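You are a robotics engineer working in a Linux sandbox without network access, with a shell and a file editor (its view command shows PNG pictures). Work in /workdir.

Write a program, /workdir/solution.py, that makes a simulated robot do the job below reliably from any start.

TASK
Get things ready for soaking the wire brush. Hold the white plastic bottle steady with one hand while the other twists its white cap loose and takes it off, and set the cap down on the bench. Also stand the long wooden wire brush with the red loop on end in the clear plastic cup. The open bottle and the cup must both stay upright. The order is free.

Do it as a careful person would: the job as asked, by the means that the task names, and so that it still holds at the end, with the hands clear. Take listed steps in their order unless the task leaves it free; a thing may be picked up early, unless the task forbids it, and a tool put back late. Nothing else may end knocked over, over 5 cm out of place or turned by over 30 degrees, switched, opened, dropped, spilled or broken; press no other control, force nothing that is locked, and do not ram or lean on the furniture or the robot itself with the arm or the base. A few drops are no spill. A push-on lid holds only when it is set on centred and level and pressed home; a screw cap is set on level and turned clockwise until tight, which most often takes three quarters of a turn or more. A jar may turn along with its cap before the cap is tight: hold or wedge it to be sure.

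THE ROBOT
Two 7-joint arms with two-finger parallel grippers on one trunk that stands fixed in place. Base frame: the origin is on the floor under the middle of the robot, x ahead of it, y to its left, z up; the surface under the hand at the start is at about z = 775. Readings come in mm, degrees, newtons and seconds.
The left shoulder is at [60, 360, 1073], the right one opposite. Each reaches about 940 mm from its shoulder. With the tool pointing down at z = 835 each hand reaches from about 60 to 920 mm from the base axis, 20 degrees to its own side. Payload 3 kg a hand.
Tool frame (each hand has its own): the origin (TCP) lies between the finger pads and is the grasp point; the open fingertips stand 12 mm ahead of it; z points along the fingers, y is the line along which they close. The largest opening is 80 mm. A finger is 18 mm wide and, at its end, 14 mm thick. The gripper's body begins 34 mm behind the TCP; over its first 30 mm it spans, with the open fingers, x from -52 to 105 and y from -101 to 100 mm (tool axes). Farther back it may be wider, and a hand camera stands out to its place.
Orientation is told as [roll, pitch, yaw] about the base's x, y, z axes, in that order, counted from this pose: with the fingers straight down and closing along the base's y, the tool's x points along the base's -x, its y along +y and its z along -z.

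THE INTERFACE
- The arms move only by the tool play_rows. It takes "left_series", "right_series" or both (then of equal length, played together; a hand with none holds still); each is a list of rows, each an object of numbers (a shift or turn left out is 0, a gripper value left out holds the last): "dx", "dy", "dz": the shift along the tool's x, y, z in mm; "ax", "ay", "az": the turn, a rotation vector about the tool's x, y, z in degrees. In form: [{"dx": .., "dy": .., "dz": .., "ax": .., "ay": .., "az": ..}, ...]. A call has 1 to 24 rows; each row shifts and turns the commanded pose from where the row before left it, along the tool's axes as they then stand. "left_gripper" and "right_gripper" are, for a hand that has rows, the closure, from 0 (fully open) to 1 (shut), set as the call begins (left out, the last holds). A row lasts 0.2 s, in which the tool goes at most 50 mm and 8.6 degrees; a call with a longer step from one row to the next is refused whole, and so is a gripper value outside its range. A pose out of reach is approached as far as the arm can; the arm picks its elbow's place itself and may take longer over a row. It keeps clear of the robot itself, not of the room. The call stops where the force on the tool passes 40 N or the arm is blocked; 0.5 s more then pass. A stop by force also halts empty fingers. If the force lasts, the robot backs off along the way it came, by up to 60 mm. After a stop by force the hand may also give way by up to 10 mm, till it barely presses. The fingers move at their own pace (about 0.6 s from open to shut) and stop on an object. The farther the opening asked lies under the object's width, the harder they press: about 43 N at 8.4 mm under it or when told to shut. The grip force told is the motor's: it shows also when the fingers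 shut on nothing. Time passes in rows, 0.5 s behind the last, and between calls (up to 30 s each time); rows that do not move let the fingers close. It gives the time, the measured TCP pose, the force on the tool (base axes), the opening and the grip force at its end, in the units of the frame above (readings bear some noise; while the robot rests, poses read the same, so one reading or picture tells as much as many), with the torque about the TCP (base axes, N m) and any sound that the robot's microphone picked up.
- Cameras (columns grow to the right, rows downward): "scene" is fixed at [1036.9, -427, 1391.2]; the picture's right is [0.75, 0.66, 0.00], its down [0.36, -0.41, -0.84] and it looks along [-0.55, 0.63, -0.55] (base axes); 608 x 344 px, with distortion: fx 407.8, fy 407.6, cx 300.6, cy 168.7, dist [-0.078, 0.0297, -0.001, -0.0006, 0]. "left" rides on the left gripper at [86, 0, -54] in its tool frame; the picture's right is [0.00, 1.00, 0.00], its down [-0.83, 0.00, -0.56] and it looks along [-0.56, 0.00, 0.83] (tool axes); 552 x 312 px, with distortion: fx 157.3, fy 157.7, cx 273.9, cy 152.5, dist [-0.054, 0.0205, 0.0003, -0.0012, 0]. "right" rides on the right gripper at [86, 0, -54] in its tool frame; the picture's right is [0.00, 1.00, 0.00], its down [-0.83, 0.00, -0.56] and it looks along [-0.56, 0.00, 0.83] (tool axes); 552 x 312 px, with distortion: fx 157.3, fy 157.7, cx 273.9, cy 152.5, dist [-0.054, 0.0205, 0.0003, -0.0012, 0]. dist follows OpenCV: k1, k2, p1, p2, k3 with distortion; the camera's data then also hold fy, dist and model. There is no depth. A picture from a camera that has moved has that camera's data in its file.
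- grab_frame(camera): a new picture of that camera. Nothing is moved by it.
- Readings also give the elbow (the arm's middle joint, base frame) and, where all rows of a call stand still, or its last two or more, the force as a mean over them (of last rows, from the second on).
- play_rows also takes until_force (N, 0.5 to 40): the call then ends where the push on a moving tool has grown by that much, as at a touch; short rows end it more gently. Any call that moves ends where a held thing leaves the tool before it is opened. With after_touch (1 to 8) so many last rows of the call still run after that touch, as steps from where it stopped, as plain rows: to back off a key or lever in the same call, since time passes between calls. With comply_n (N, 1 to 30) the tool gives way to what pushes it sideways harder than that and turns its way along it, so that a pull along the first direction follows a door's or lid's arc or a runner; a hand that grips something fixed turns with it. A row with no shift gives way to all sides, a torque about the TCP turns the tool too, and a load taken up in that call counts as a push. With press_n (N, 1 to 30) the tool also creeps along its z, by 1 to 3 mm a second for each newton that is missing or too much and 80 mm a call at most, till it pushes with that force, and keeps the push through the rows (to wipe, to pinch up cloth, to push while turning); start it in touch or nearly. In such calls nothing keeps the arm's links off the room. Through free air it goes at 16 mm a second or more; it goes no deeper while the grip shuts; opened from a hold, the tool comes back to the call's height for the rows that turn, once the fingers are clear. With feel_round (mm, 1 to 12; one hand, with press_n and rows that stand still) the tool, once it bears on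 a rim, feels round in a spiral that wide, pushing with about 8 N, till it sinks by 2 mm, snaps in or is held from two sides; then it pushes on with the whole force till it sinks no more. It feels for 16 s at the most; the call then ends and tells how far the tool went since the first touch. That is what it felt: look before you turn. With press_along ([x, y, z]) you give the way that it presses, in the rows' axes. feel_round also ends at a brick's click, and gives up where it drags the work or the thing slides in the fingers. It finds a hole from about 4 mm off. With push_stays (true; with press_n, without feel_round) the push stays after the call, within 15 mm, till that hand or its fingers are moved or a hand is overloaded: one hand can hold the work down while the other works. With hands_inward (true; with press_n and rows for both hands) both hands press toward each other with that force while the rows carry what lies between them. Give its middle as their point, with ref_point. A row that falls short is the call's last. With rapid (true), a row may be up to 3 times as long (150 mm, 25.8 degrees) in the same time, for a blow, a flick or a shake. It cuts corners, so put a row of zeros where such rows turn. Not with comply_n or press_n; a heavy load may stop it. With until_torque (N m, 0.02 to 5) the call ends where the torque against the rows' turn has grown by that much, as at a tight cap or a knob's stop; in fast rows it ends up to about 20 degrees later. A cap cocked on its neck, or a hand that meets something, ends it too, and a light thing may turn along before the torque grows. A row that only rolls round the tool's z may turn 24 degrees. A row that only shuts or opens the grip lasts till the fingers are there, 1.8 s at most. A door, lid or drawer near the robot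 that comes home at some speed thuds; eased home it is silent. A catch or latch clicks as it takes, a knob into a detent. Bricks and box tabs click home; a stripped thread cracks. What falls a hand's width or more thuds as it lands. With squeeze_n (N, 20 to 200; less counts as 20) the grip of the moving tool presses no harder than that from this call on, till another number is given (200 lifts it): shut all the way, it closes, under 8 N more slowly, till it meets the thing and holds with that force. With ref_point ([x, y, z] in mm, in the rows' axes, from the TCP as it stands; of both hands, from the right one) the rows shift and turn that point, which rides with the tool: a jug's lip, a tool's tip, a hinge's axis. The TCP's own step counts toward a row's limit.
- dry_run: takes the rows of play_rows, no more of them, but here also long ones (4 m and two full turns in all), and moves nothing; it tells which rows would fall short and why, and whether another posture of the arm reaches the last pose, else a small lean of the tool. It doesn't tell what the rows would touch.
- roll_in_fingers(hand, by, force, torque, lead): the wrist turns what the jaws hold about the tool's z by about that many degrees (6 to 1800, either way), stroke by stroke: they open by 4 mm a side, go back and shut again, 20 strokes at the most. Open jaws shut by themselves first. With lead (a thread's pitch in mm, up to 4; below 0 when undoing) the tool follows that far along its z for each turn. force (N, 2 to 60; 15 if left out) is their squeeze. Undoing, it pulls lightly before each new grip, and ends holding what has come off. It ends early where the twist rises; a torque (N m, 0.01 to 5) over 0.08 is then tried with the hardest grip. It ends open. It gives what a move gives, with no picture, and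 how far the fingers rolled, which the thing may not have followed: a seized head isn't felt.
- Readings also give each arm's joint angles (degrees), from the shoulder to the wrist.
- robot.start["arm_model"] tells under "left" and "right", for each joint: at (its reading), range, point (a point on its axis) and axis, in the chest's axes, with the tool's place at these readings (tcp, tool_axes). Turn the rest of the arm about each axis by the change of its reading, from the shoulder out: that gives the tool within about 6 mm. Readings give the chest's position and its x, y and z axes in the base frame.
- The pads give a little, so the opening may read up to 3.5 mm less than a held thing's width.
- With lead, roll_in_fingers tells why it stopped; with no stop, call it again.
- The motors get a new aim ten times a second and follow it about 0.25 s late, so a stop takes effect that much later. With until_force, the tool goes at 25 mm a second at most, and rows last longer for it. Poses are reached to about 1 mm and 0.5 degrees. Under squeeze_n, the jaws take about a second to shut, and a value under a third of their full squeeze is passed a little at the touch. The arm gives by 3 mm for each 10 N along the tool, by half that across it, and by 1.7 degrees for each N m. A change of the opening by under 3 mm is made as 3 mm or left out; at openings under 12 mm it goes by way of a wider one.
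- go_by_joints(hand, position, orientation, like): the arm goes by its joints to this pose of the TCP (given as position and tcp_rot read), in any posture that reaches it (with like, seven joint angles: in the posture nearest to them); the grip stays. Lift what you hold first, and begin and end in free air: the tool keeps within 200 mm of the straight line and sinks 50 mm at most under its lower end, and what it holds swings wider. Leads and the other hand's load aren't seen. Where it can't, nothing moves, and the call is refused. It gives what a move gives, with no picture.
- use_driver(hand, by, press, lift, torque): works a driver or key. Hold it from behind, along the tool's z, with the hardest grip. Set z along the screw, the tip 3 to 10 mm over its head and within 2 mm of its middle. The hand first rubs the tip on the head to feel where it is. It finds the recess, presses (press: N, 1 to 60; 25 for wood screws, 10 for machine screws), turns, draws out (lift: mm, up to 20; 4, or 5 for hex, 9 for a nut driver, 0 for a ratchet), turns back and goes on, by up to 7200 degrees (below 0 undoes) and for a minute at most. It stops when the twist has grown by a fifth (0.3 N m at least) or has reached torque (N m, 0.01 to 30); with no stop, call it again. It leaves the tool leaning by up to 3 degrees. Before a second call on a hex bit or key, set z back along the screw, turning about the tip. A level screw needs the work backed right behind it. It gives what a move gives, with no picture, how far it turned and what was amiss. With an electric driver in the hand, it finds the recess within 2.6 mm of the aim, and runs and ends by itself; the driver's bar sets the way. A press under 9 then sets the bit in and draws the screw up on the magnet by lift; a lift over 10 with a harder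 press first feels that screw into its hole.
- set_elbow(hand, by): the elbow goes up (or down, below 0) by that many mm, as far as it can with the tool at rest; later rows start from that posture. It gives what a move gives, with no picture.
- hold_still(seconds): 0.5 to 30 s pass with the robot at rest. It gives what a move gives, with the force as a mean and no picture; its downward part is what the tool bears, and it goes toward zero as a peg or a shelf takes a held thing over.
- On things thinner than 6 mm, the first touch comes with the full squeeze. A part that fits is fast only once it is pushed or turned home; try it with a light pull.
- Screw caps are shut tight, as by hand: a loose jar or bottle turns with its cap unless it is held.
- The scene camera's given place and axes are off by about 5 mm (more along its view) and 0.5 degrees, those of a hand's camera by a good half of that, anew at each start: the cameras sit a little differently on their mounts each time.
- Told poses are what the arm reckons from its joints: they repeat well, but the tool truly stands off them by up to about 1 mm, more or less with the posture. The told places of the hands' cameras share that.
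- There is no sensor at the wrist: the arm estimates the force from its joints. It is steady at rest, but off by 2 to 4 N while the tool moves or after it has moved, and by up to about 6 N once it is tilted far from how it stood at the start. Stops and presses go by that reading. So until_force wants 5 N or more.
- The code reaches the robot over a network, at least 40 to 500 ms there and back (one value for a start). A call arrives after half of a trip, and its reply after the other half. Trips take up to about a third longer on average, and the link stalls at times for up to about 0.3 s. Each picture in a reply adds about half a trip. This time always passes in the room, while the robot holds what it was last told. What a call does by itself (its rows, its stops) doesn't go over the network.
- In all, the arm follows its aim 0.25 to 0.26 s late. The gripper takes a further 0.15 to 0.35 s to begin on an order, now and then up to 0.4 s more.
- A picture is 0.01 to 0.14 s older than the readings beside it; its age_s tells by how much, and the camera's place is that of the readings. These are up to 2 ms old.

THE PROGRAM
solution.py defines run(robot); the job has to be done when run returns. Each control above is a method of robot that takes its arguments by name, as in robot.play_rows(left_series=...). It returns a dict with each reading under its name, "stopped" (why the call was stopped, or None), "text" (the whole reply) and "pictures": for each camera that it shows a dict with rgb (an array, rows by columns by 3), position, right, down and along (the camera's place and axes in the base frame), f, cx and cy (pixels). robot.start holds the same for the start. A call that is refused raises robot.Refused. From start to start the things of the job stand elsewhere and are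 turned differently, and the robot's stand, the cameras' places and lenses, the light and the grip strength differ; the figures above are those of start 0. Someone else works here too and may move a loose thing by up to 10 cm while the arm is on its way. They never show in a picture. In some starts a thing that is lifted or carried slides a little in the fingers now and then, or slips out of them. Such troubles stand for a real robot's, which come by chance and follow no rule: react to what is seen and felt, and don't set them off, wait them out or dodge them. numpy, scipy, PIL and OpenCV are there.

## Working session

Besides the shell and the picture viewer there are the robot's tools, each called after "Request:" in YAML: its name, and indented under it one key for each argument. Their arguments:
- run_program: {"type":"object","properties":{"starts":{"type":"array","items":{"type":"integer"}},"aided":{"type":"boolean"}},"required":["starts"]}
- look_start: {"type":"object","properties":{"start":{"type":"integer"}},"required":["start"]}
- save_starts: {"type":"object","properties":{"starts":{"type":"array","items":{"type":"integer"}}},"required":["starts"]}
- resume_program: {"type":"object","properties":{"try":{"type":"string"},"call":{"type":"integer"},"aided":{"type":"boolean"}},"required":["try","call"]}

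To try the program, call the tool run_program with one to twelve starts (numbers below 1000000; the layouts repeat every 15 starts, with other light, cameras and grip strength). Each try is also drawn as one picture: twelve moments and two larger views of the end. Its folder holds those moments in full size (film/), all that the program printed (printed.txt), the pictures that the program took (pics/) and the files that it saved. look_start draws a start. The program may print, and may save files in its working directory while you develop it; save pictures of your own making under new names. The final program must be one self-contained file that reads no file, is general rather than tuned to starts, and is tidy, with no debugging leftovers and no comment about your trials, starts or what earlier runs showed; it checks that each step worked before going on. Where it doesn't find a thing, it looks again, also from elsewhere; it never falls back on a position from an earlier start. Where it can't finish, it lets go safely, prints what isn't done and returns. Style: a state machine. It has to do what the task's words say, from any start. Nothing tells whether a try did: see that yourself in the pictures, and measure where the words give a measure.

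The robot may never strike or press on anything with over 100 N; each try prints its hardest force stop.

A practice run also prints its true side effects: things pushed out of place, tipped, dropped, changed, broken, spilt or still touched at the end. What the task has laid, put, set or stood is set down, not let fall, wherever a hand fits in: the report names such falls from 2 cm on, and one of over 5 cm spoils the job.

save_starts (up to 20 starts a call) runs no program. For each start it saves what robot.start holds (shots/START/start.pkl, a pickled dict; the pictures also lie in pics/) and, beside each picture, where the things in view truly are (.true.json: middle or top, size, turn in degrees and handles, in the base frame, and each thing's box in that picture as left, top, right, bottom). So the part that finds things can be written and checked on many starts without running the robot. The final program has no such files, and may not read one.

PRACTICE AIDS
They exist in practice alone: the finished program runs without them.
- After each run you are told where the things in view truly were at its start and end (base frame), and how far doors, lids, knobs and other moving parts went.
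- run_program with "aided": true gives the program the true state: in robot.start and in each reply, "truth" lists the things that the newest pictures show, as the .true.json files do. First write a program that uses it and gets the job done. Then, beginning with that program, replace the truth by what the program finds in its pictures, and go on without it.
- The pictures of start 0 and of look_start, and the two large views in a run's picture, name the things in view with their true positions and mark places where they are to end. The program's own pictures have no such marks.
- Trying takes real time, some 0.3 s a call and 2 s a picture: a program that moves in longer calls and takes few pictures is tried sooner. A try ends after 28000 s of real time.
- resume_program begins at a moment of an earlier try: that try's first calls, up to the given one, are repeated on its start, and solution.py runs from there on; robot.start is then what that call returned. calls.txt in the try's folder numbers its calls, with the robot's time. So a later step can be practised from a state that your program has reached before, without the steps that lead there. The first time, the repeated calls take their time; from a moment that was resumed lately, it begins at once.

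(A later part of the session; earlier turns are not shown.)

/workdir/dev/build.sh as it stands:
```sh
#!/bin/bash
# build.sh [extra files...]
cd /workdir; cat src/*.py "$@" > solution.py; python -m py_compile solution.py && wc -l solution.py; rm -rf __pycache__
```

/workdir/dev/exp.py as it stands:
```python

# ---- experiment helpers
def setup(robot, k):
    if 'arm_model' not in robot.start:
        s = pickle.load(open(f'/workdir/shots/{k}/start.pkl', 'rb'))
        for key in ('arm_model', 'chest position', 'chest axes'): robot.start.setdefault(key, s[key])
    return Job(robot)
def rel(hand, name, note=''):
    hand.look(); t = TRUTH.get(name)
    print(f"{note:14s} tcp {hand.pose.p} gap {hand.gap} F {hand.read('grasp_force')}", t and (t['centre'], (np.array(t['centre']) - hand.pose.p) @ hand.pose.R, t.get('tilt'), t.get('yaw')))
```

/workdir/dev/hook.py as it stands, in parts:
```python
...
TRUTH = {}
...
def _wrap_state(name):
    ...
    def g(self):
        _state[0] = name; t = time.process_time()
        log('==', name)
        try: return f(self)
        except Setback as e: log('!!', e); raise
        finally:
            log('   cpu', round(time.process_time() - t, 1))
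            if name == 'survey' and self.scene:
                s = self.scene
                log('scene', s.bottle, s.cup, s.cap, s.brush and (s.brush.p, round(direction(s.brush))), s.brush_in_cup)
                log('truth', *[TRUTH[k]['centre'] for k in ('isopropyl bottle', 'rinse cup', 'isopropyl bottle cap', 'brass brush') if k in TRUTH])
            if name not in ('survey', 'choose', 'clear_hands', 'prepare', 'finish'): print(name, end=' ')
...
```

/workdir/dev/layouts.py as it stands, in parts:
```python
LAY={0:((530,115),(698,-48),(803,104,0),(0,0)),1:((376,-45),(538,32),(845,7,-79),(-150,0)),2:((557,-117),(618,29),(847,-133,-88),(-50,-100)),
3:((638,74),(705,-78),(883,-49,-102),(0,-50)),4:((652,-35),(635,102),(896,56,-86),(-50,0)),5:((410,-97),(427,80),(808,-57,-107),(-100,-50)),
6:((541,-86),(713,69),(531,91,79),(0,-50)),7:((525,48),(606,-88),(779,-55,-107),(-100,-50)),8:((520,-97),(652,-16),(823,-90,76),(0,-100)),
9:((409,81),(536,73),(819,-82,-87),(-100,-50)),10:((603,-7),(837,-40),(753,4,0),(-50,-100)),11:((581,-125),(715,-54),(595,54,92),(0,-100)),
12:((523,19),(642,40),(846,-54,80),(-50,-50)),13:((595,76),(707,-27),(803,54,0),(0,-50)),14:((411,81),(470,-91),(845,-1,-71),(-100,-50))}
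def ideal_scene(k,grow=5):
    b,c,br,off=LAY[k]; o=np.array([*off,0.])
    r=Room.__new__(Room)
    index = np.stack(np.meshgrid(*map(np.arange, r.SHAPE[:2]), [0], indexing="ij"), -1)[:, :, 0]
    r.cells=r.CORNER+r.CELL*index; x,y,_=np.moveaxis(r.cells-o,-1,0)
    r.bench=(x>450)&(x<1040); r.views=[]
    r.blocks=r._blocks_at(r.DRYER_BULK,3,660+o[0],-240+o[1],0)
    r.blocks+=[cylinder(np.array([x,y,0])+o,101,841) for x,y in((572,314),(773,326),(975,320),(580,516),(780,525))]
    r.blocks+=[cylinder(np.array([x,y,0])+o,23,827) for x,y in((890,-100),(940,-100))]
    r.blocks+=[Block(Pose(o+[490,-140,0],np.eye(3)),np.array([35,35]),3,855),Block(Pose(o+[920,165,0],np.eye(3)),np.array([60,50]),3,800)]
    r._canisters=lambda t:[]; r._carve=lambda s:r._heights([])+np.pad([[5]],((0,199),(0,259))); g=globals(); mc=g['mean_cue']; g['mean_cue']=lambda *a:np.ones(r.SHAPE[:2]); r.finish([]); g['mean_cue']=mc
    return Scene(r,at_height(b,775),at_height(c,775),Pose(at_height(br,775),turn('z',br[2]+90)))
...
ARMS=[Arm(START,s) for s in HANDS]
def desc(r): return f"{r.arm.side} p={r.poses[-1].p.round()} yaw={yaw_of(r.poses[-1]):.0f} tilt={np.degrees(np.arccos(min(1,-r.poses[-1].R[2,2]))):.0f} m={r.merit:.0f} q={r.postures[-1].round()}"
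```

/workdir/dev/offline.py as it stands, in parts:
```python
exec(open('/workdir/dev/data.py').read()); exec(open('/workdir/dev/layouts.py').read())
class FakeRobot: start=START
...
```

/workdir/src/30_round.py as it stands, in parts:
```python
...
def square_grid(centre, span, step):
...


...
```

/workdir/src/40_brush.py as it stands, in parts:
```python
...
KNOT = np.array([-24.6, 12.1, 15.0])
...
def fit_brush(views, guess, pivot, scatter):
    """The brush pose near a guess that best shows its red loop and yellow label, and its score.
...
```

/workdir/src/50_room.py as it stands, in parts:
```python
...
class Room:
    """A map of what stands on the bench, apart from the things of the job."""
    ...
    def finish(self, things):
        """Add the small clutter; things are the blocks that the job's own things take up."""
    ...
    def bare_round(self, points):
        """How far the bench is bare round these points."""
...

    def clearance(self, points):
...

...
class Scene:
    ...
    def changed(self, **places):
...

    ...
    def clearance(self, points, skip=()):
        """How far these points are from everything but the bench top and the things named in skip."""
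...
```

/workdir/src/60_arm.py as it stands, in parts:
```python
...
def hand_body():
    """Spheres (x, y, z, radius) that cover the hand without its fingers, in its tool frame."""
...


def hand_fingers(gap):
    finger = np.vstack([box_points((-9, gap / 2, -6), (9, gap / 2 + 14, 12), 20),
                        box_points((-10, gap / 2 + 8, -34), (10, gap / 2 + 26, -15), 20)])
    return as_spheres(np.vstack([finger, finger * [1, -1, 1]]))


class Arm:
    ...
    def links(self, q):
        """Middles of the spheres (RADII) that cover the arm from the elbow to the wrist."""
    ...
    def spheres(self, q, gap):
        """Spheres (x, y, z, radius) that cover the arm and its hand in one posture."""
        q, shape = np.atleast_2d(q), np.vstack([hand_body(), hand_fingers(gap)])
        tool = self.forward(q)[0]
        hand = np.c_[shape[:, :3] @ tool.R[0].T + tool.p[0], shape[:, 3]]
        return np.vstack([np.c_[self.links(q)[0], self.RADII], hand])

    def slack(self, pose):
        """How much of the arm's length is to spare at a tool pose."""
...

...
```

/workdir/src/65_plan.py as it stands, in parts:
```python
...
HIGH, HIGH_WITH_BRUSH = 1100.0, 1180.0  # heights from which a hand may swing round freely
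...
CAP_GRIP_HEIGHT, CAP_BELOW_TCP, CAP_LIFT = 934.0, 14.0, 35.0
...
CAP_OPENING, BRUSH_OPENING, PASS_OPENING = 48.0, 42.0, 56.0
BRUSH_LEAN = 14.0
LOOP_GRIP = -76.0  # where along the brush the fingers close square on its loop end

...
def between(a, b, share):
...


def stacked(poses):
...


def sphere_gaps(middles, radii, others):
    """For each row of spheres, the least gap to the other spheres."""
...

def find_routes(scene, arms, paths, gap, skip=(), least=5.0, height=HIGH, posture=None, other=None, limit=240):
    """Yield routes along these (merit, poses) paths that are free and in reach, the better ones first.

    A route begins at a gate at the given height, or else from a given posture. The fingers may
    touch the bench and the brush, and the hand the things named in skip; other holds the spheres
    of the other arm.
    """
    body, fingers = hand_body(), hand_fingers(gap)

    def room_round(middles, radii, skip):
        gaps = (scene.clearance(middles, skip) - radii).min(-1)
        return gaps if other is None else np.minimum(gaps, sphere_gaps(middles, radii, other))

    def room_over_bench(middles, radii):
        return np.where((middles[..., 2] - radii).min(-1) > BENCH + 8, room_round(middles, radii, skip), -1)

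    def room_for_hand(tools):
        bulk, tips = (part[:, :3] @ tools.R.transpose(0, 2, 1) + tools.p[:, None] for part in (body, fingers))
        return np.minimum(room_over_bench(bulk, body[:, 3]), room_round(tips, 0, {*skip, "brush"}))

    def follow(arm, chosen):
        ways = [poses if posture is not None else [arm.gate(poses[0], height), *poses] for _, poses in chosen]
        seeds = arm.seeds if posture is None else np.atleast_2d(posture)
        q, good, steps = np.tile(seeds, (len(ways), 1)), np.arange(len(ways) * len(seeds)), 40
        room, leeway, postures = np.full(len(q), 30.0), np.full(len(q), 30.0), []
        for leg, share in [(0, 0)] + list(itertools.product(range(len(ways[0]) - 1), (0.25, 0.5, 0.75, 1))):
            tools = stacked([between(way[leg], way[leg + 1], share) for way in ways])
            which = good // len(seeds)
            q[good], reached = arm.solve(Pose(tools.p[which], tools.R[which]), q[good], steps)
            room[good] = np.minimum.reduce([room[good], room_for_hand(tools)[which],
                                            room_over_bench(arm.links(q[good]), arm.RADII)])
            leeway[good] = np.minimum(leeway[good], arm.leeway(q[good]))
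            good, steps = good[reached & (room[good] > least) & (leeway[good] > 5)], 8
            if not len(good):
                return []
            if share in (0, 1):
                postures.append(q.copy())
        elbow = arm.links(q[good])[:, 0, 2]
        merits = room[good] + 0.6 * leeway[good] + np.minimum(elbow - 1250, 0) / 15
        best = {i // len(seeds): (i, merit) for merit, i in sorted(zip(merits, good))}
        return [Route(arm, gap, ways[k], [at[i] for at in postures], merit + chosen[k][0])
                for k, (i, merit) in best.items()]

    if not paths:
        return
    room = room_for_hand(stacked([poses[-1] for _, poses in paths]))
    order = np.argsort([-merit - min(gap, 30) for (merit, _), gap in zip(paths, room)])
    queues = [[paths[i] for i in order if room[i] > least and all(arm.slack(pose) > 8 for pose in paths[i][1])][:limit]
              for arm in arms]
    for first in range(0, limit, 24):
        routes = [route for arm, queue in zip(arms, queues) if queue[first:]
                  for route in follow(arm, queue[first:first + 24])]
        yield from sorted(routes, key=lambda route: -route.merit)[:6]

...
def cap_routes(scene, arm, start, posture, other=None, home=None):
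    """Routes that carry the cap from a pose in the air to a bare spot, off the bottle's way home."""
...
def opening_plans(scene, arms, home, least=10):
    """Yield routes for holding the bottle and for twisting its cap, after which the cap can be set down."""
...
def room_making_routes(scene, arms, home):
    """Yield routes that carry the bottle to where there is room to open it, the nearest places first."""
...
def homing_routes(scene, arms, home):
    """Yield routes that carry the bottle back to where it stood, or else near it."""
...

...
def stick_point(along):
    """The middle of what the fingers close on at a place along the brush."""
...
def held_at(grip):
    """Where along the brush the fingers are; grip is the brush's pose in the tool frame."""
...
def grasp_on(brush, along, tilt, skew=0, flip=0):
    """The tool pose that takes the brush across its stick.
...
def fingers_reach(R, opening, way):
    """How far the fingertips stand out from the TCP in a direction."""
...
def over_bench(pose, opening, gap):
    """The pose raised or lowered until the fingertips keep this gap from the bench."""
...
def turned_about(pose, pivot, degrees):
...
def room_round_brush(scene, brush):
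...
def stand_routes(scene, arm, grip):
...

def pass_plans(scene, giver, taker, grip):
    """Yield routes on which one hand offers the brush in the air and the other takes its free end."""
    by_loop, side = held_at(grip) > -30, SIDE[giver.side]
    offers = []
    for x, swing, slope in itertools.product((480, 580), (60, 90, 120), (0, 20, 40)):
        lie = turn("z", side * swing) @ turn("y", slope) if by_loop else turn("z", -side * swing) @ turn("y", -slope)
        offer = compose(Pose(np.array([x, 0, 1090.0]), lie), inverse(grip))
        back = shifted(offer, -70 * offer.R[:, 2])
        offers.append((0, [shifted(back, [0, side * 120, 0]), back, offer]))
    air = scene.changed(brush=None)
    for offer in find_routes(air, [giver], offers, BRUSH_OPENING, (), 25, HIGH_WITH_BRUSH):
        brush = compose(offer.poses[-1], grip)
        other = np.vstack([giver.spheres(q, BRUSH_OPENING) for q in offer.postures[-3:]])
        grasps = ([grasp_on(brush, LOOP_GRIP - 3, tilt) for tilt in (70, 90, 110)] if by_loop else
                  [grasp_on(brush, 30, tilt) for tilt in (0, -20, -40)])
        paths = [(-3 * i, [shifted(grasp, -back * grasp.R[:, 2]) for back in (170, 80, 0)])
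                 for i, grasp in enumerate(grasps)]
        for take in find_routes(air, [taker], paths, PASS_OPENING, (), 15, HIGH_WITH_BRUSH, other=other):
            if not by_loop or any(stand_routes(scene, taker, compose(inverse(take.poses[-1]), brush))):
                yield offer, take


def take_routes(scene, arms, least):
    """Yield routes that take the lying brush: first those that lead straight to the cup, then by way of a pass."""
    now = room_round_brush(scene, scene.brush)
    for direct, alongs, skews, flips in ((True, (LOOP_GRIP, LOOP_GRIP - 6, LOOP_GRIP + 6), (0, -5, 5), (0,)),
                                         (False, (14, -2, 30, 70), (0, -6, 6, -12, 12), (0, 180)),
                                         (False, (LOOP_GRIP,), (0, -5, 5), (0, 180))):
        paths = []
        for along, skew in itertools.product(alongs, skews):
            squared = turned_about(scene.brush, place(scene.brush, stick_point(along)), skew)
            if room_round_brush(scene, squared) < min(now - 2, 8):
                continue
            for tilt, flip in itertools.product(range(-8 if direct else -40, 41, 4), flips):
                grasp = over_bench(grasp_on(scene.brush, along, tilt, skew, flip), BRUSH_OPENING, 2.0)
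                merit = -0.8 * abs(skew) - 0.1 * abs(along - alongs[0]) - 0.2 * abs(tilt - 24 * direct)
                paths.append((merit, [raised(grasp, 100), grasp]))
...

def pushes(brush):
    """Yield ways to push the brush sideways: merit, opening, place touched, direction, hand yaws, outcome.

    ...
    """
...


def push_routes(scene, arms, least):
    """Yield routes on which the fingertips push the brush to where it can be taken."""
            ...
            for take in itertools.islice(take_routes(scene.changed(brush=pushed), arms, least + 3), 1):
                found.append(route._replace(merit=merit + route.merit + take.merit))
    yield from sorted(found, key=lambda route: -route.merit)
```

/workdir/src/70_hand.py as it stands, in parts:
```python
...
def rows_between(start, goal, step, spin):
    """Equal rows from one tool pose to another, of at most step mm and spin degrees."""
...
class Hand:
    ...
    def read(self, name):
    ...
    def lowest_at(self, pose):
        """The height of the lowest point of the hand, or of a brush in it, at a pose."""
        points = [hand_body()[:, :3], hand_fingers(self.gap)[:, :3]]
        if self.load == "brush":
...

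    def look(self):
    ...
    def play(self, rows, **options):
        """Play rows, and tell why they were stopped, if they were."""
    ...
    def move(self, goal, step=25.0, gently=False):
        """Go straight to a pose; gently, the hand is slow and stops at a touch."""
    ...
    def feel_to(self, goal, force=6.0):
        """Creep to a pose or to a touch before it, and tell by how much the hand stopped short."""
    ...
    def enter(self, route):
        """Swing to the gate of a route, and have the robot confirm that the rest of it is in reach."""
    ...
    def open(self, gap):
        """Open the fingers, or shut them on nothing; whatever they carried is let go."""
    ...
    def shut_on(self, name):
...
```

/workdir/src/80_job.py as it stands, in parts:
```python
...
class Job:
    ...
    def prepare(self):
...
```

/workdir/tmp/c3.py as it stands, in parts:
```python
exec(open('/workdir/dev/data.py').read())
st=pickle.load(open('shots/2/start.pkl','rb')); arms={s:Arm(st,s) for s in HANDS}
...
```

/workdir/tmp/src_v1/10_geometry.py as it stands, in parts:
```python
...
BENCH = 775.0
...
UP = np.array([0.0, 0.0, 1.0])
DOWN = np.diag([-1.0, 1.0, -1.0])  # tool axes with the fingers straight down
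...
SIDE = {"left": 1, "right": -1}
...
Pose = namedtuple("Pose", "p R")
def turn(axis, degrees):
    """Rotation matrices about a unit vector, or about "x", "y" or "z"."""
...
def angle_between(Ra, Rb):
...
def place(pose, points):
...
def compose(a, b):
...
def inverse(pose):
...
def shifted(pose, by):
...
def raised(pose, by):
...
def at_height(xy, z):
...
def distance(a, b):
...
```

View /workdir/tmp/a.png

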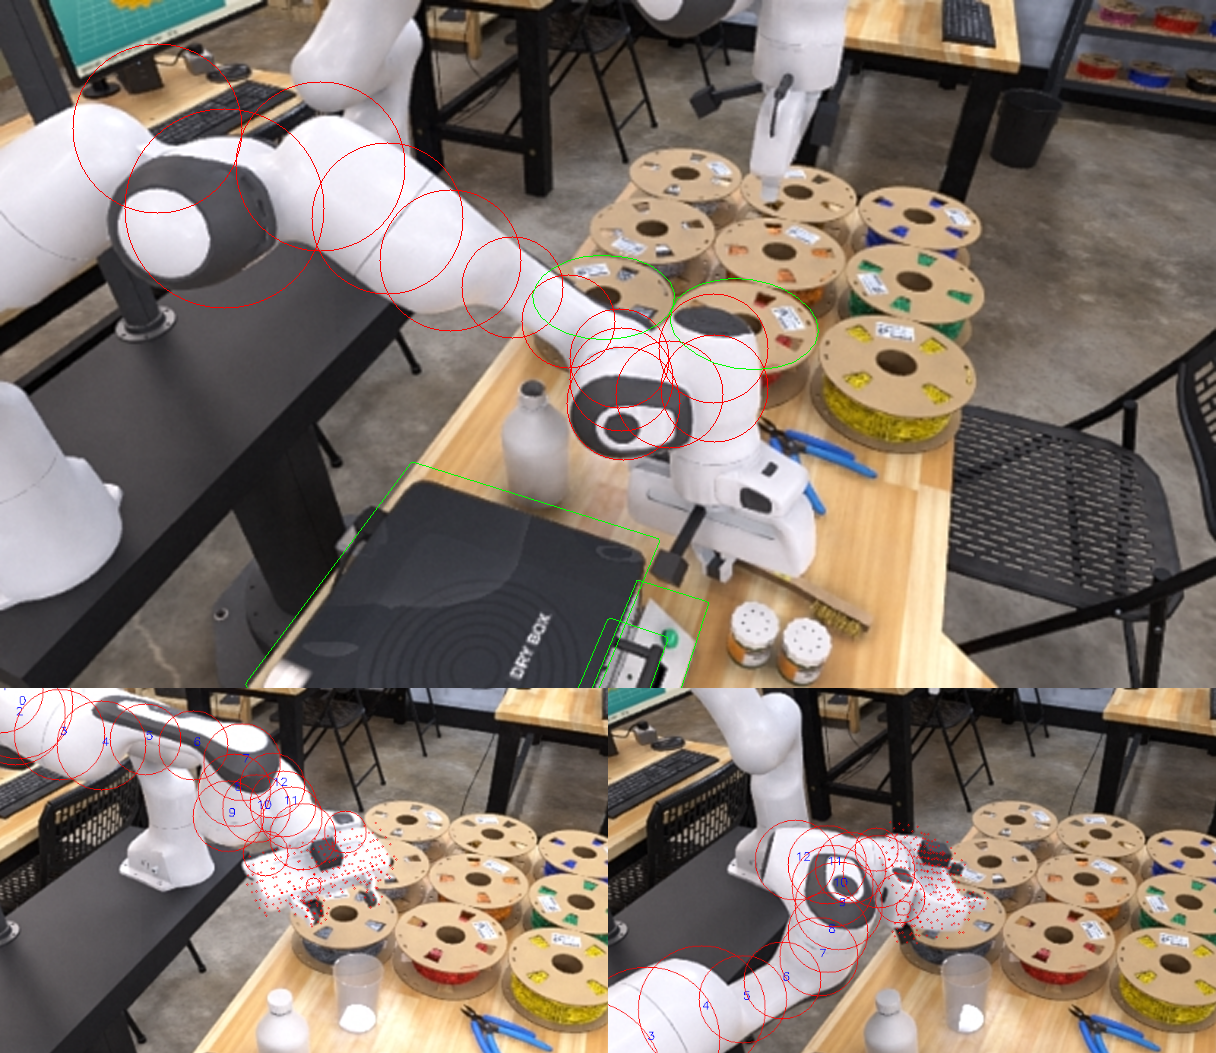

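```bash
cd /workdir; cat > dev/sub.py <<'E'
def sub(p, old, new, count=1):
    s=open(p).read(); assert old in s, (p, old); open(p,'w').write(s.replace(old,new,count))
def span(p, a, b, new):
    s=open(p).read(); i=s.index(a); j=s.index(b,i+1) if b else len(s); open(p,'w').write(s[:i]+new+s[j:])
E
python - <<'E'
exec(open('dev/sub.py').read())
p='src/65_plan.py'
span(p,"def pass_plans(","def pushes(",'''def pass_plans(scene, giver, taker, grip):
    """Yield routes on which one hand offers the brush in the air and the other takes it by the loop end."""
    side, offers = SIDE[giver.side], []
    for x, swing, slope in itertools.product((480, 580), (60, 90, 120), (0, 20, 40)):
        offer = compose(Pose(np.array([x, 0, 1090.0]), turn("z", side * swing) @ turn("y", slope)), inverse(grip))
        back = shifted(offer, -70 * offer.R[:, 2])
        offers.append((0, [shifted(back, [0, side * 120, 0]), back, offer]))
    air = scene.changed(brush=None)
    for offer in find_routes(air, [giver], offers, BRUSH_OPENING, (), 25, HIGH_WITH_BRUSH):
        brush = compose(offer.poses[-1], grip)
        other = np.vstack([giver.spheres(q, BRUSH_OPENING) for q in offer.postures[-3:]])
        grasps = [grasp_on(brush, LOOP_GRIP, tilt) for tilt in (70, 90, 110)]
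        paths = [(-3 * i, [shifted(grasp, -back * grasp.R[:, 2]) for back in (170, 80, 0)])
                 for i, grasp in enumerate(grasps)]
        for take in find_routes(air, [taker], paths, PASS_OPENING, (), 15, HIGH_WITH_BRUSH, other=other):
            if any(stand_routes(scene, taker, compose(inverse(take.poses[-1]), brush))):
                yield offer, take


def take_routes(scene, arms, least):
    """Yield routes that take the lying brush by its bare stick, so that it can be passed on and stood."""
    now, paths = room_round_brush(scene, scene.brush), []
    for along, skew in itertools.product((14, 3, -8, 30), (0, -6, 6, -12, 12)):
        squared = turned_about(scene.brush, place(scene.brush, stick_point(along)), skew)
        if room_round_brush(scene, squared) < min(now - 2, 8):
            continue
        for tilt, flip in itertools.product(range(-40, 41, 4), (0, 180)):
            grasp = over_bench(grasp_on(scene.brush, along, tilt, skew, flip), BRUSH_OPENING, 2.0)
            paths.append((-0.8 * abs(skew) - 0.1 * abs(along - 14) - 0.2 * abs(tilt), [raised(grasp, 100), grasp]))
    for route in itertools.islice(find_routes(scene, arms, paths, BRUSH_OPENING, (), least, HIGH_WITH_BRUSH), 6):
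        taker = next(arm for arm in arms if arm is not route.arm)
        if any(pass_plans(scene, route.arm, taker, compose(inverse(route.poses[-1]), scene.brush))):
            yield route


''')
sub(p,"LOOP_GRIP = -76.0","LOOP_GRIP = -79.0")
sub(p,'''                found.append(route._replace(merit=merit + route.merit + take.merit))''','''                found.append(route._replace(merit=merit + route.merit + take.merit)); DBG[id(found[-1].poses)] = pushed''')
E
cat > tmp/plan_all.py <<'E'
DBG={}
exec(open('/workdir/dev/data.py').read()); exec(open('/workdir/dev/layouts.py').read())
def first(g):
    return next(iter(g),None)
def brush_plan(sc,out):
    for step in range(3):
      t=time.time()
      for least in (14,9,5):
        r=first(take_routes(sc,ARMS,least))
        if r:
            g=compose(inverse(r.poses[-1]),sc.brush); arm=r.arm
            out.append(f"  take({least}) [{time.time()-t:.1f}s] s={held_at(g):.0f} {desc(r)}")
            tk=next(a for a in ARMS if a is not arm); o,k=first(pass_plans(sc,arm,tk,g))
            g=compose(inverse(k.poses[-1]),compose(o.poses[-1],g)); arm=tk
            s=first(stand_routes(sc,arm,g))
            out.append(f"  pass m={o.merit:.0f},{k.merit:.0f} stand {desc(s._replace(poses=s.poses[:-1]))}"); return True
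        r=first(push_routes(sc,ARMS,least))
        if r:
            b=DBG[id(r.poses)]
            out.append(f"  push({least}) op={r.opening} [{time.time()-t:.1f}s] {(b.p-sc.brush.p).round()} {angle_between(b.R,sc.brush.R):.0f}deg {desc(r)}"); sc=sc.changed(brush=b); break
      else:
        out.append(f"  NONE [{time.time()-t:.1f}s]"); return False
def bottle_plan(sc,out):
    t=time.time(); home=sc.bottle
    p=first(opening_plans(sc,ARMS,home,10))
    if not p:
        m=first(room_making_routes(sc,ARMS,home))
        if m:
            to=at_height(m.poses[-1].p,BENCH); out.append(f"  move {distance(to,home):.0f} to {to[:2]}"); sc=sc.changed(bottle=to); p=first(opening_plans(sc,ARMS,home,10))
        else: p=first(opening_plans(sc,ARMS,home,4)); out.append('  tight')
    if not p: out.append('  NO OPENING'); return sc
    hold,tw=p; c=first(cap_routes(sc,tw.arm,raised(tw.poses[-1],CAP_LIFT),tw.postures[-1],hold.arm.spheres(hold.postures[-1],76),home))
    out.append(f"  hold [{time.time()-t:.1f}s] {desc(hold)} cap {c.poses[-1].p[:2]}")
    sc=sc.changed(cap=at_height(c.poses[-1].p,BENCH))
    if distance(sc.bottle,home)>40:
        m=first(homing_routes(sc,ARMS,home)); out.append(f"  home {m and desc(m)}"); sc=sc.changed(bottle=home)
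    return sc
if __name__=='__main__':
  for k in map(int,sys.argv[1:]):
    sc=ideal_scene(k); out=[f"== {k} {LAY[k]}"]; sc=bottle_plan(sc,out); brush_plan(sc,out)
    print('\n'.join(out),flush=True)
E
export OMP_NUM_THREADS=1; (timeout 560 python tmp/plan_all.py 0 1 2 3 4 5 6 7 > tmp/o1 2>&1 &) ; timeout 560 python tmp/plan_all.py 8 9 10 11 12 13 14 > tmp/o2 2>&1; sleep 45; cat tmp/o1 tmp/o2 | sed 's/  */ /g'
```

```text
== 0 ((530, 115), (698, -48), (803, 104, 0), (0, 0))
 hold [3.1s] left p=[522. 116. 868.] yaw=-5 tilt=70 m=41 q=[ -80. -34. 120. 142. -144. 37. -166.] cap [700. 80.]
 take(14) [1.1s] s=-8 left p=[800. 96. 789.] yaw=-90 tilt=0 m=25 q=[ 19. 68. 2. 52. -2. 60. -70.]
 pass m=48,38 stand right p=[733. -40. 958.] yaw=12 tilt=6 m=48 q=[ 53. 40. -37. 78. 24. 64. 2.]
== 1 ((376, -45), (538, 32), (845, 7, -79), (-150, 0))
 hold [3.3s] left p=[375. -37. 868.] yaw=-80 tilt=70 m=39 q=[ 95. 22. -51. 149. 140. 67. -155.] cap [ 780. -260.]
 push(14) op=0 [8.6s] [-6. 30. 0.] 26deg left p=[749. 26. 794.] yaw=-133 tilt=17 m=29 q=[ 23. 56. 1. 77. 21. 40. -126.]
 take(14) [1.0s] s=-8 left p=[832. 42. 791.] yaw=165 tilt=16 m=20 q=[ 22. 70. 2. 52. -5. 42. -170.]
 pass m=48,34 stand right p=[568. 9. 957.] yaw=144 tilt=14 m=48 q=[ 79. 34. -59. 96. 42. 78. -135.]
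== 2 ((557, -117), (618, 29), (847, -133, -88), (-50, -100))
 move 33 to [540.5 -88.4]
 hold [10.1s] left p=[533. -85. 868.] yaw=-25 tilt=70 m=32 q=[ -87. -41. 134. 118. -151. 30. -168.] cap [740. -40.]
 NONE [7.9s]
== 3 ((638, 74), (705, -78), (883, -49, -102), (0, -50))
 hold [2.6s] right p=[630. 71. 868.] yaw=20 tilt=70 m=31 q=[ 71. 44. -35. 104. -150. 27. -177.] cap [780. 60.]
 NONE [3.8s]
== 4 ((652, -35), (635, 102), (896, 56, -86), (-50, 0))
 move 100 to [558. -0.8]
 hold [29.9s] left p=[550. 1. 868.] yaw=-15 tilt=70 m=33 q=[ -89. -38. 131. 126. -146. 33. -171.] cap [720. 20.]
 home left p=[ 652. -35. 1003.] yaw=-0 tilt=0 m=48 q=[ 70. 45. -52. 80. 35. 72. 16.]
 NONE [9.5s]
== 5 ((410, -97), (427, 80), (808, -57, -107), (-100, -50))
 move 145 to [555. -97.]
 hold [19.6s] left p=[558. -89. 868.] yaw=-110 tilt=70 m=48 q=[ 27. 41. 1. 101. 83. 69. -140.] cap [ 820. -300.]
 home left p=[ 410. -97. 1003.] yaw=-0 tilt=0 m=47 q=[ 90. 11. -39. 118. 9. 54. 46.]
 take(9) [8.6s] s=-8 right p=[801. -52. 792.] yaw=151 tilt=24 m=6 q=[ 29. 63. -6. 66. -23. 40. -108.]
 pass m=48,32 stand left p=[457. 57. 957.] yaw=144 tilt=14 m=48 q=[ 32. 6. 6. 118. -0. 71. -179.]
== 6 ((541, -86), (713, 69), (531, 91, 79), (0, -50))
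 hold [2.8s] left p=[537. -79. 868.] yaw=-60 tilt=70 m=33 q=[ 24. 30. 15. 121. 151. 40. -172.] cap [760. -40.]
 push(14) op=48 [24.2s] [-11. -49. 0.] 12deg right p=[525. 56. 792.] yaw=67 tilt=20 m=65 q=[ 82. 45. -39. 114. 80. 30. -82.]
 take(14) [1.2s] s=30 left p=[492. 51. 789.] yaw=156 tilt=0 m=42 q=[ 34. 27. 1. 130. -1. 23. -167.]
 pass m=48,45 stand right p=[684. 47. 958.] yaw=-144 tilt=14 m=48 q=[ 10. 31. 27. 91. -17. 48. -173.]
== 7 ((525, 48), (606, -88), (779, -55, -107), (-100, -50))
 hold [2.7s] right p=[518. 45. 868.] yaw=25 tilt=70 m=36 q=[ -86. -36. 133. 127. -154. 35. -167.] cap [680. 80.]
 take(14) [1.1s] s=-8 right p=[772. -50. 791.] yaw=163 tilt=20 m=23 q=[ 37. 58. -15. 78. -3. 31. -130.]
 pass m=48,29 stand left p=[ 575. -110. 957.] yaw=36 tilt=14 m=48 q=[ 91. 43. -59. 89. 24. 64. 67.]
== 8 ((520, -97), (652, -16), (823, -90, 76), (0, -100))
 hold [4.4s] left p=[513. -93. 868.] yaw=-30 tilt=70 m=30 q=[ -86. -39. 135. 120. -157. 32. -165.] cap [ 740. -140.]
 take(14) [1.0s] s=14 right p=[809. -90. 791.] yaw=166 tilt=12 m=31 q=[ 22. 63. -2. 65. -7. 43. -140.]
 pass m=48,45 stand left p=[614. -23. 957.] yaw=12 tilt=14 m=48 q=[ 91. 34. -62. 104. 25. 51. 34.]
== 9 ((409, 81), (536, 73), (819, -82, -87), (-100, -50))
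 hold [3.0s] right p=[406. 73. 868.] yaw=70 tilt=70 m=37 q=[ 27. 19. 18. 140. 150. 48. -174.] cap [660. 40.]
 push(9) op=0 [14.4s] [-7. 42. 0.] 36deg left p=[722. -24. 795.] yaw=-148 tilt=24 m=12 q=[ 19. 63. 11. 63. 18. 57. -136.]
 take(14) [0.9s] s=-8 right p=[807. -33. 791.] yaw=147 tilt=20 m=19 q=[ 29. 69. -5. 54. -17. 49. -109.]
 pass m=48,29 stand left p=[506. 94. 958.] yaw=144 tilt=14 m=48 q=[ 101. -25. -70. 140. -35. 39. -161.]
== 10 ((603, -7), (837, -40), (753, 4, 0), (-50, -100))
 hold [7.8s] left p=[595. -5. 868.] yaw=-15 tilt=70 m=21 q=[ -96. -42. 133. 118. -149. 30. -169.] cap [ 660. -100.]
 take(9) [2.2s] s=30 left p=[750. 34. 791.] yaw=90 tilt=12 m=17 q=[ 54. 71. -50. 68. 68. 64. 85.]
 pass m=48,48 stand right p=[800. -31. 957.] yaw=-12 tilt=34 m=48 q=[ 62. 43. -43. 88. 7. 32. 41.]
== 11 ((581, -125), (715, -54), (595, 54, 92), (0, -100))
 hold [5.5s] left p=[ 577. -118. 868.] yaw=-60 tilt=70 m=26 q=[ 25. 37. 16. 108. 149. 34. -170.] cap [ 800. -140.]
 push(5) op=0 [26.5s] [ 2. -31. 0.] 27deg left p=[511. 18. 792.] yaw=-91 tilt=20 m=36 q=[ 76. 42. -37. 112. 13. 47. -56.]
 take(9) [10.5s] s=30 left p=[573. 5. 789.] yaw=41 tilt=0 m=18 q=[ 67. 44. -33. 108. 37. 39. 53.]
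 pass m=48,40 stand right p=[695. -87. 957.] yaw=60 tilt=34 m=48 q=[ 70. 26. -56. 113. 69. 45. -88.]
== 12 ((523, 19), (642, 40), (846, -54, 80), (-50, -50))
 hold [2.7s] right p=[515. 16. 868.] yaw=20 tilt=70 m=39 q=[ -85. -35. 131. 130. -149. 36. -170.] cap [760. 40.]
 take(9) [3.4s] s=30 right p=[816. -52. 792.] yaw=-10 tilt=24 m=17 q=[ 18. 64. 8. 66. -35. 34. 57.]
 pass m=48,39 stand left p=[662. 73. 957.] yaw=-120 tilt=34 m=48 q=[ 53. 44. -56. 84. 64. 94. -130.]
== 13 ((595, 76), (707, -27), (803, 54, 0), (0, -50))
 move 33 to [562. 76.]
 hold [54.8s] right p=[559. 69. 868.] yaw=65 tilt=70 m=35 q=[ 21. 31. 15. 119. 138. 40. -165.] cap [740. 80.]
 take(9) [1.6s] s=3 left p=[800. 57. 791.] yaw=90 tilt=20 m=10 q=[ 38. 74. -38. 53. 64. 64. 85.]
 pass m=48,45 stand right p=[672. -11. 957.] yaw=-24 tilt=14 m=48 q=[ 82. 42. -62. 94. 30. 58. 39.]
== 14 ((411, 81), (470, -91), (845, -1, -71), (-100, -50))
 hold [3.0s] right p=[404. 76. 868.] yaw=35 tilt=70 m=35 q=[ 42. 19. 14. 141. -154. 52. -194.] cap [580. 60.]
 take(9) [7.2s] s=-8 right p=[836. -1. 792.] yaw=-161 tilt=24 m=11 q=[ 24. 72. 2. 51. -7. 33. -170.]
 pass m=48,33 stand left p=[506. -90. 958.] yaw=0 tilt=14 m=48 q=[ 82. 37. -52. 88. 36. 84. 23.]
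```

```bash
cd /workdir; python - <<'E'
exec(open('dev/sub.py').read())
p='src/65_plan.py'
span(p,"def take_routes(",None,'''def grasp_paths(scene, alongs, skews, tilts):
    """Paths down to grasps of the lying brush; a skewed grasp needs room for the brush to square itself."""
    now, paths = room_round_brush(scene, scene.brush), []
    for along, skew in itertools.product(alongs, skews):
        squared = turned_about(scene.brush, place(scene.brush, stick_point(along)), skew)
        if room_round_brush(scene, squared) < min(now - 2, 8):
            continue
        for tilt, flip in itertools.product(tilts, (0, 180)):
            grasp = over_bench(grasp_on(scene.brush, along, tilt, skew, flip), BRUSH_OPENING, 2.0)
            merit = -0.8 * abs(skew) - 0.1 * abs(along - alongs[0]) - 0.2 * abs(tilt)
            paths.append((merit, [raised(grasp, 100), grasp]))
    return paths


def take_routes(scene, arms, least):
    """Yield routes that take the lying brush by its bare stick, so that it can be passed on and stood."""
    paths = grasp_paths(scene, BARE_STICK, (0, -6, 6, -12, 12), range(-40, 41, 4))
    for route in itertools.islice(find_routes(scene, arms, paths, BRUSH_OPENING, (), least, HIGH_WITH_BRUSH), 6):
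        taker = next(arm for arm in arms if arm is not route.arm)
        if any(pass_plans(scene, route.arm, taker, compose(inverse(route.poses[-1]), scene.brush))):
            yield route


def ease_of_taking(scene, arms):
    """A quick measure of the room and the reach that the best grasp of the bare stick has to spare."""
    paths = grasp_paths(scene, BARE_STICK[::2], (0,), range(-30, 31, 10))
    grasps = [poses[-1] for _, poses in paths]
    reach = [max(arm.slack(grasp) for arm in arms) - 10 for grasp in grasps]
    room = room_for_hand(scene, stacked(grasps), BRUSH_OPENING)
    return max(np.clip(np.minimum(room, reach), None, 25) + [merit for merit, _ in paths])


def slides_freely(scene, end):
    """Whether the lying brush gets to this pose without meeting anything, and lies on bare bench there."""
    room = [room_round_brush(scene, between(scene.brush, end, share)) for share in np.linspace(0, 1, 7)]
    return (min(room) > min(room[0] - 2, 10)
            and scene.room.bare_round(place(end, [[-60, 0, 0], [0, 0, 0], [60, 0, 0]])).min() > 5)


def drag_routes(scene, arms, least):
    """Yield routes that pinch the loop end and slide the brush to where it can be taken."""
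    paths = grasp_paths(scene, (LOOP_GRIP, LOOP_GRIP + 8), (0, -6, 6, -12, 12), range(-40, 41, 5))
    pinches = list(itertools.islice(find_routes(scene, arms, paths, BRUSH_OPENING, (), least), 12))
    if not pinches:
        return
    brush, ends = scene.brush, []
    for shift, swing in itertools.product(square_grid(0, 120, 30), range(-60, 61, 20)):
        end = shifted(turned_about(brush, place(brush, stick_point(LOOP_GRIP)), swing), shift)
        if slides_freely(scene, end):
            ease = ease_of_taking(scene.changed(brush=end), arms)
            ends += [(ease - 0.03 * np.linalg.norm(shift) - 0.05 * abs(swing), end)] * bool(ease > least)
    for _, end in sorted(ends, key=lambda end: -end[0])[:40]:
        motion = compose(end, inverse(brush))
        paths = [(pinch.merit, [*pinch.poses[1:], *(compose(motion, pose) for pose in pinch.poses[:0:-1])])
                 for pinch in pinches]
        route = next(find_routes(scene.changed(brush=None), arms, paths, BRUSH_OPENING, (), least), None)
        if route and any(take_routes(scene.changed(brush=end), arms, least + 3)):
            DBG[id(route.poses)] = end
            yield route


def pushes(brush):
    """Yield ways to push the brush sideways: merit, opening, place touched, direction, hand yaws, outcome.

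    Spread fingers round its middle steer it. Shut fingers at one end swing it about the other.
    """
    places = ((25, 10, 48), (2, -4, 48), (-84, 7, 0), (-84, -19, 0), (-60, 7, 0), (-60, -18, 0), (78, 4, 0),
              (78, -22, 0))
    for way, (along, edge, opening) in itertools.product((30, 50, 70, 95), places):
        spot, push = place(brush, [along, edge, 0]), -np.sign(edge) * brush.R[:, 1]
        swings = (0, -0.25, 0.25, -0.5, 0.5) if opening else (-np.degrees(np.sign(edge * along) / (abs(along) + 68)),)
        for swing in way * np.array(swings):
            pushed = shifted(turned_about(brush, spot, swing), way * push)
            yaws = (90, -90) if opening else range(0, 360, 30)
            yield -0.1 * way - 0.2 * abs(swing), opening, spot, push, yaws, pushed


def push_routes(scene, arms, least, next_routes):
    """Yield routes on which the fingertips push the brush to where next_routes finds a way on."""
    brush, found = scene.brush, []
    for merit, opening, spot, push, yaws, pushed in pushes(brush):
        if not slides_freely(scene, pushed):
            continue
        paths, motion = [], compose(pushed, inverse(brush))
        for yaw, tilt, roll in itertools.product(yaws, range(-30, 31, 10), (0,) if opening else (0, -14, 14)):
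            R = brush.R @ turn("z", yaw) @ turn("y", -tilt) @ turn("x", roll) @ DOWN
            touch = over_bench(Pose(spot - fingers_reach(R, opening, push) * push, R), opening, 3.0)
            begin = shifted(touch, -7 * push)
            paths.append((-0.2 * (abs(tilt) + abs(roll)), [raised(begin, 100), begin, compose(motion, touch)]))
        for route in itertools.islice(find_routes(scene, arms, paths, opening, (), 0.7 * least), 1):
            for sequel in itertools.islice(next_routes(scene.changed(brush=pushed), arms, least + 3), 1):
                found.append(route._replace(merit=merit + route.merit + sequel.merit)); DBG[id(found[-1].poses)] = pushed
    yield from sorted(found, key=lambda route: -route.merit)
''')
sub(p,"LOOP_GRIP = -79.0  # where along the brush the fingers close square on its loop end","LOOP_GRIP, BARE_STICK = -79.0, (14, 3, -8, 30)  # places along the brush where the fingers close square")
sub(p,'''    body, fingers = hand_body(), hand_fingers(gap)

    def room_round(middles, radii, skip):
        gaps = (scene.clearance(middles, skip) - radii).min(-1)
        return gaps if other is None else np.minimum(gaps, sphere_gaps(middles, radii, other))

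    def room_over_bench(middles, radii):
        return np.where((middles[..., 2] - radii).min(-1) > BENCH + 8, room_round(middles, radii, skip), -1)

    def room_for_hand(tools):
        bulk, tips = (part[:, :3] @ tools.R.transpose(0, 2, 1) + tools.p[:, None] for part in (body, fingers))
        return np.minimum(room_over_bench(bulk, body[:, 3]), room_round(tips, 0, {*skip, "brush"}))

    def follow(''','''    def follow(''')
sub(p,'''room_for_hand(tools)[which],
                                            room_over_bench(arm.links(q[good]), arm.RADII)])''','''room_for_hand(scene, tools, gap, skip, other)[which],
                                            room_round(scene, arm.links(q[good]), arm.RADII, skip, other)])''')
sub(p,"room = room_for_hand(stacked([poses[-1] for _, poses in paths]))","room = room_for_hand(scene, stacked([poses[-1] for _, poses in paths]), gap, skip, other)")
sub(p,'''def find_routes(''','''def room_round(scene, middles, radii, skip, other, lowest=BENCH + 8):
    """For each row of spheres, the least gap to the things and to the other arm; -1 if they get too low."""
    gaps = (scene.clearance(middles, skip) - radii).min(-1)
    if other is not None:
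        gaps = np.minimum(gaps, sphere_gaps(middles, radii, other))
    return np.where((middles[..., 2] - radii).min(-1) > lowest, gaps, -1)


def room_for_hand(scene, tools, gap, skip=(), other=None):
    bulk, tips = (part[:, :3] @ tools.R.transpose(0, 2, 1) + tools.p[:, None] for part in (HAND_BODY, hand_fingers(gap)))
    return np.minimum(room_round(scene, bulk, HAND_BODY[:, 3], skip, other),
                      room_round(scene, tips, 0, {*skip, "brush"}, other, lowest=0))


def find_routes(''')
sub('src/60_arm.py','''def hand_fingers(gap):''','''HAND_BODY = hand_body()


def hand_fingers(gap):''')
sub('src/60_arm.py',"np.vstack([hand_body(), hand_fingers(gap)])","np.vstack([HAND_BODY, hand_fingers(gap)])")
sub('src/70_hand.py',"hand_body()[:, :3]","HAND_BODY[:, :3]")
sub('tmp/plan_all.py','''        r=first(push_routes(sc,ARMS,least))
''','''        kind='drag'; r=first(drag_routes(sc,ARMS,least))
        if not r: kind='push'; r=first(push_routes(sc,ARMS,least,take_routes))
        if not r: kind='push+'; r=first(push_routes(sc,ARMS,least,drag_routes))
''')
sub('tmp/plan_all.py','f"  push({least})','f"  {kind}({least})')
E
export OMP_NUM_THREADS=1; (timeout 570 python tmp/plan_all.py 1 2 3 4 5 6 > tmp/o1 2>&1 &) ; timeout 570 python tmp/plan_all.py 9 10 11 12 13 14 > tmp/o2 2>&1; wait; sleep 20; cat tmp/o1 tmp/o2 | grep -v "hold\|pass\|home\|move" | sed 's/  */ /g'
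```

```text
== 1 ((376, -45), (538, 32), (845, 7, -79), (-150, 0))
 NONE [1.8s]
== 2 ((557, -117), (618, 29), (847, -133, -88), (-50, -100))
 NONE [12.8s]
== 3 ((638, 74), (705, -78), (883, -49, -102), (0, -50))
 NONE [8.3s]
== 4 ((652, -35), (635, 102), (896, 56, -86), (-50, 0))
 drag(9) op=42.0 [8.7s] [-71. -23. 0.] 40deg left p=[765. 71. 891.] yaw=132 tilt=15 m=24 q=[ -18. 60. 55. 82. -51. 50. -183.]
 take(14) [1.1s] s=-8 left p=[820. 40. 791.] yaw=144 tilt=12 m=18 q=[ 6. 75. 34. 49. -36. 52. -182.]
== 5 ((410, -97), (427, 80), (808, -57, -107), (-100, -50))
 drag(14) op=42.0 [4.1s] [-120. 30. 0.] 0deg left p=[611. -10. 891.] yaw=-17 tilt=15 m=76 q=[ 28. 28. 6. 113. -16. 26. 30.]
 take(14) [1.3s] s=3 right p=[692. -25. 789.] yaw=163 tilt=0 m=41 q=[ 27. 51. 2. 84. -2. 45. -134.]
== 6 ((541, -86), (713, 69), (531, 91, 79), (0, -50))
 push(14) op=48 [25.5s] [-11. -49. 0.] 12deg right p=[525. 56. 792.] yaw=67 tilt=20 m=65 q=[ 82. 45. -39. 114. 80. 30. -82.]
 take(14) [1.3s] s=30 left p=[492. 51. 789.] yaw=156 tilt=0 m=42 q=[ 34. 27. 1. 130. -1. 23. -167.]
== 9 ((409, 81), (536, 73), (819, -82, -87), (-100, -50))
 push(9) op=0 [20.1s] [-7. 42. 0.] 36deg left p=[722. -24. 795.] yaw=-148 tilt=24 m=12 q=[ 19. 63. 11. 63. 18. 57. -136.]
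 take(14) [0.9s] s=-8 right p=[807. -33. 791.] yaw=147 tilt=20 m=19 q=[ 29. 69. -5. 54. -17. 49. -109.]
== 10 ((603, -7), (837, -40), (753, 4, 0), (-50, -100))
 take(9) [3.3s] s=30 left p=[750. 34. 791.] yaw=90 tilt=12 m=17 q=[ 54. 71. -50. 68. 68. 64. 85.]
== 11 ((581, -125), (715, -54), (595, 54, 92), (0, -100))
 push(5) op=0 [43.9s] [ 2. -31. 0.] 27deg left p=[511. 18. 792.] yaw=-91 tilt=20 m=36 q=[ 76. 42. -37. 112. 13. 47. -56.]
 take(9) [19.0s] s=30 left p=[573. 5. 789.] yaw=41 tilt=0 m=18 q=[ 67. 44. -33. 108. 37. 39. 53.]
== 12 ((523, 19), (642, 40), (846, -54, 80), (-50, -50))
 take(9) [4.5s] s=30 right p=[816. -52. 792.] yaw=-10 tilt=24 m=17 q=[ 18. 64. 8. 66. -35. 34. 57.]
== 13 ((595, 76), (707, -27), (803, 54, 0), (0, -50))
 take(9) [2.3s] s=3 left p=[800. 57. 791.] yaw=90 tilt=20 m=10 q=[ 38. 74. -38. 53. 64. 64. 85.]
== 14 ((411, 81), (470, -91), (845, -1, -71), (-100, -50))
 push+(14) op=0 [20.1s] [-2. 13. 0.] 11deg right p=[763. -29. 794.] yaw=100 tilt=17 m=99 q=[ 29. 58. -2. 73. -18. 41. -58.]
 drag(14) op=42.0 [4.2s] [-120. 0. 0.] 0deg left p=[645. -4. 891.] yaw=-172 tilt=15 m=73 q=[ 24. 33. 10. 103. -26. 35. -120.]
 take(14) [1.4s] s=3 left p=[725. 15. 789.] yaw=-172 tilt=0 m=39 q=[ 26. 57. 2. 72. -2. 51. -144.]
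```

```bash
cd /workdir; sed -i 's/(x<1040)/(x<1080)/' dev/layouts.py; sed -i 's/\[\[-60, 0, 0\], \[0, 0, 0\], \[60, 0, 0\]\]/[[-40, 0, 0], [40, 0, 0]]/' src/65_plan.py; cat >> dev/exp.py <<'E'
DBG = {}
def ideal(k):
    import types
    g = dict(globals()); exec(open('/workdir/dev/layouts.py').read().replace("g=globals()", "g=Room.finish.__globals__").replace("HANDS", "SIDE"), g); return g['ideal_scene'](k)
def true_brush(hand):
    v = hand.look(); t = TRUTH['brass brush']
    guess = Pose(at_height(t['centre'], BENCH), turn('z', t['yaw'] + 90))
    return fit_brush([v], guess, KNOT, (2, 2, 0, 0, 0, 1.5))[0]
E
cat > tmp/e1.py <<'E'
def run(robot):
    job = setup(robot, 14); job.prepare(); sc = ideal(14); N = 'brass brush'
    route = next(take_routes(sc, job.arms, 5)); hand = job.hands[route.arm.side]
    hand.enter(route); hand.move(route.poses[1]); hand.move(route.poses[2], gently=True); hand.shut_on('brush')
    home = Pose(np.array([730, 0, BENCH]), turn('z', 0))
    put = compose(compose(home, inverse(sc.brush)), route.poses[2])
    hand.move(raised(route.poses[2], 4)); hand.move(raised(put, 4), gently=True); hand.move(put); hand.open(BRUSH_OPENING); hand.move(raised(put, 40))
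    for tilt, along, low in itertools.product((10, 22, 34), (-98, -84, -78, -72, -66), (2, 0)):
        b = true_brush(hand)
        if distance(b.p, home.p) > 45 or TRUTH[N]['tilt'] > 8: print('lost', TRUTH[N]); break
        g = over_bench(grasp_on(b, along, tilt), BRUSH_OPENING, 2.0)
        if not any(find_routes(sc.changed(brush=b), [hand.arm], [(0, [hand.pose, raised(g, 25), g])], BRUSH_OPENING, (), 3, posture=hand.posture)): print('no route', tilt, along); continue
        hand.move(raised(g, 25), step=10); hand.move(raised(g, 6), step=8)
        hand.feel_to(raised(g, 0 if low else -5), 6); g = hand.pose
        z = g.p[2] - fingers_reach(g.R, 42, -UP) - BENCH
        hand.play([{}], squeeze_n=30, **{f'{hand.side}_gripper': 1.0}); hand.play([{}]); g0 = hand.gap
        hand.play(rows_between(g, raised(g, 14), 4, 4) + [{'dy': 12, 'az': 5}, {'dy': -12, 'az': -5}, {'dy': -12, 'az': -5}, {'dy': 12, 'az': 5}] + [{}] * 12)
        hand.look(); t = TRUTH[N]
        print(f"tilt {tilt} along {along} low {low} z {z:.1f} gap {g0} -> {hand.gap} rose {t['centre'][2] - 786:.0f} tilt {t['tilt']}")
        back = compose(compose(home, inverse(b)), g)
        hand.move(raised(back, 8), step=6); hand.feel_to(back); hand.open(BRUSH_OPENING); hand.move(raised(back, 30), step=10)
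E
dev/build.sh dev/hook.py dev/exp.py tmp/e1.py
```

```text
1767 solution.py
```

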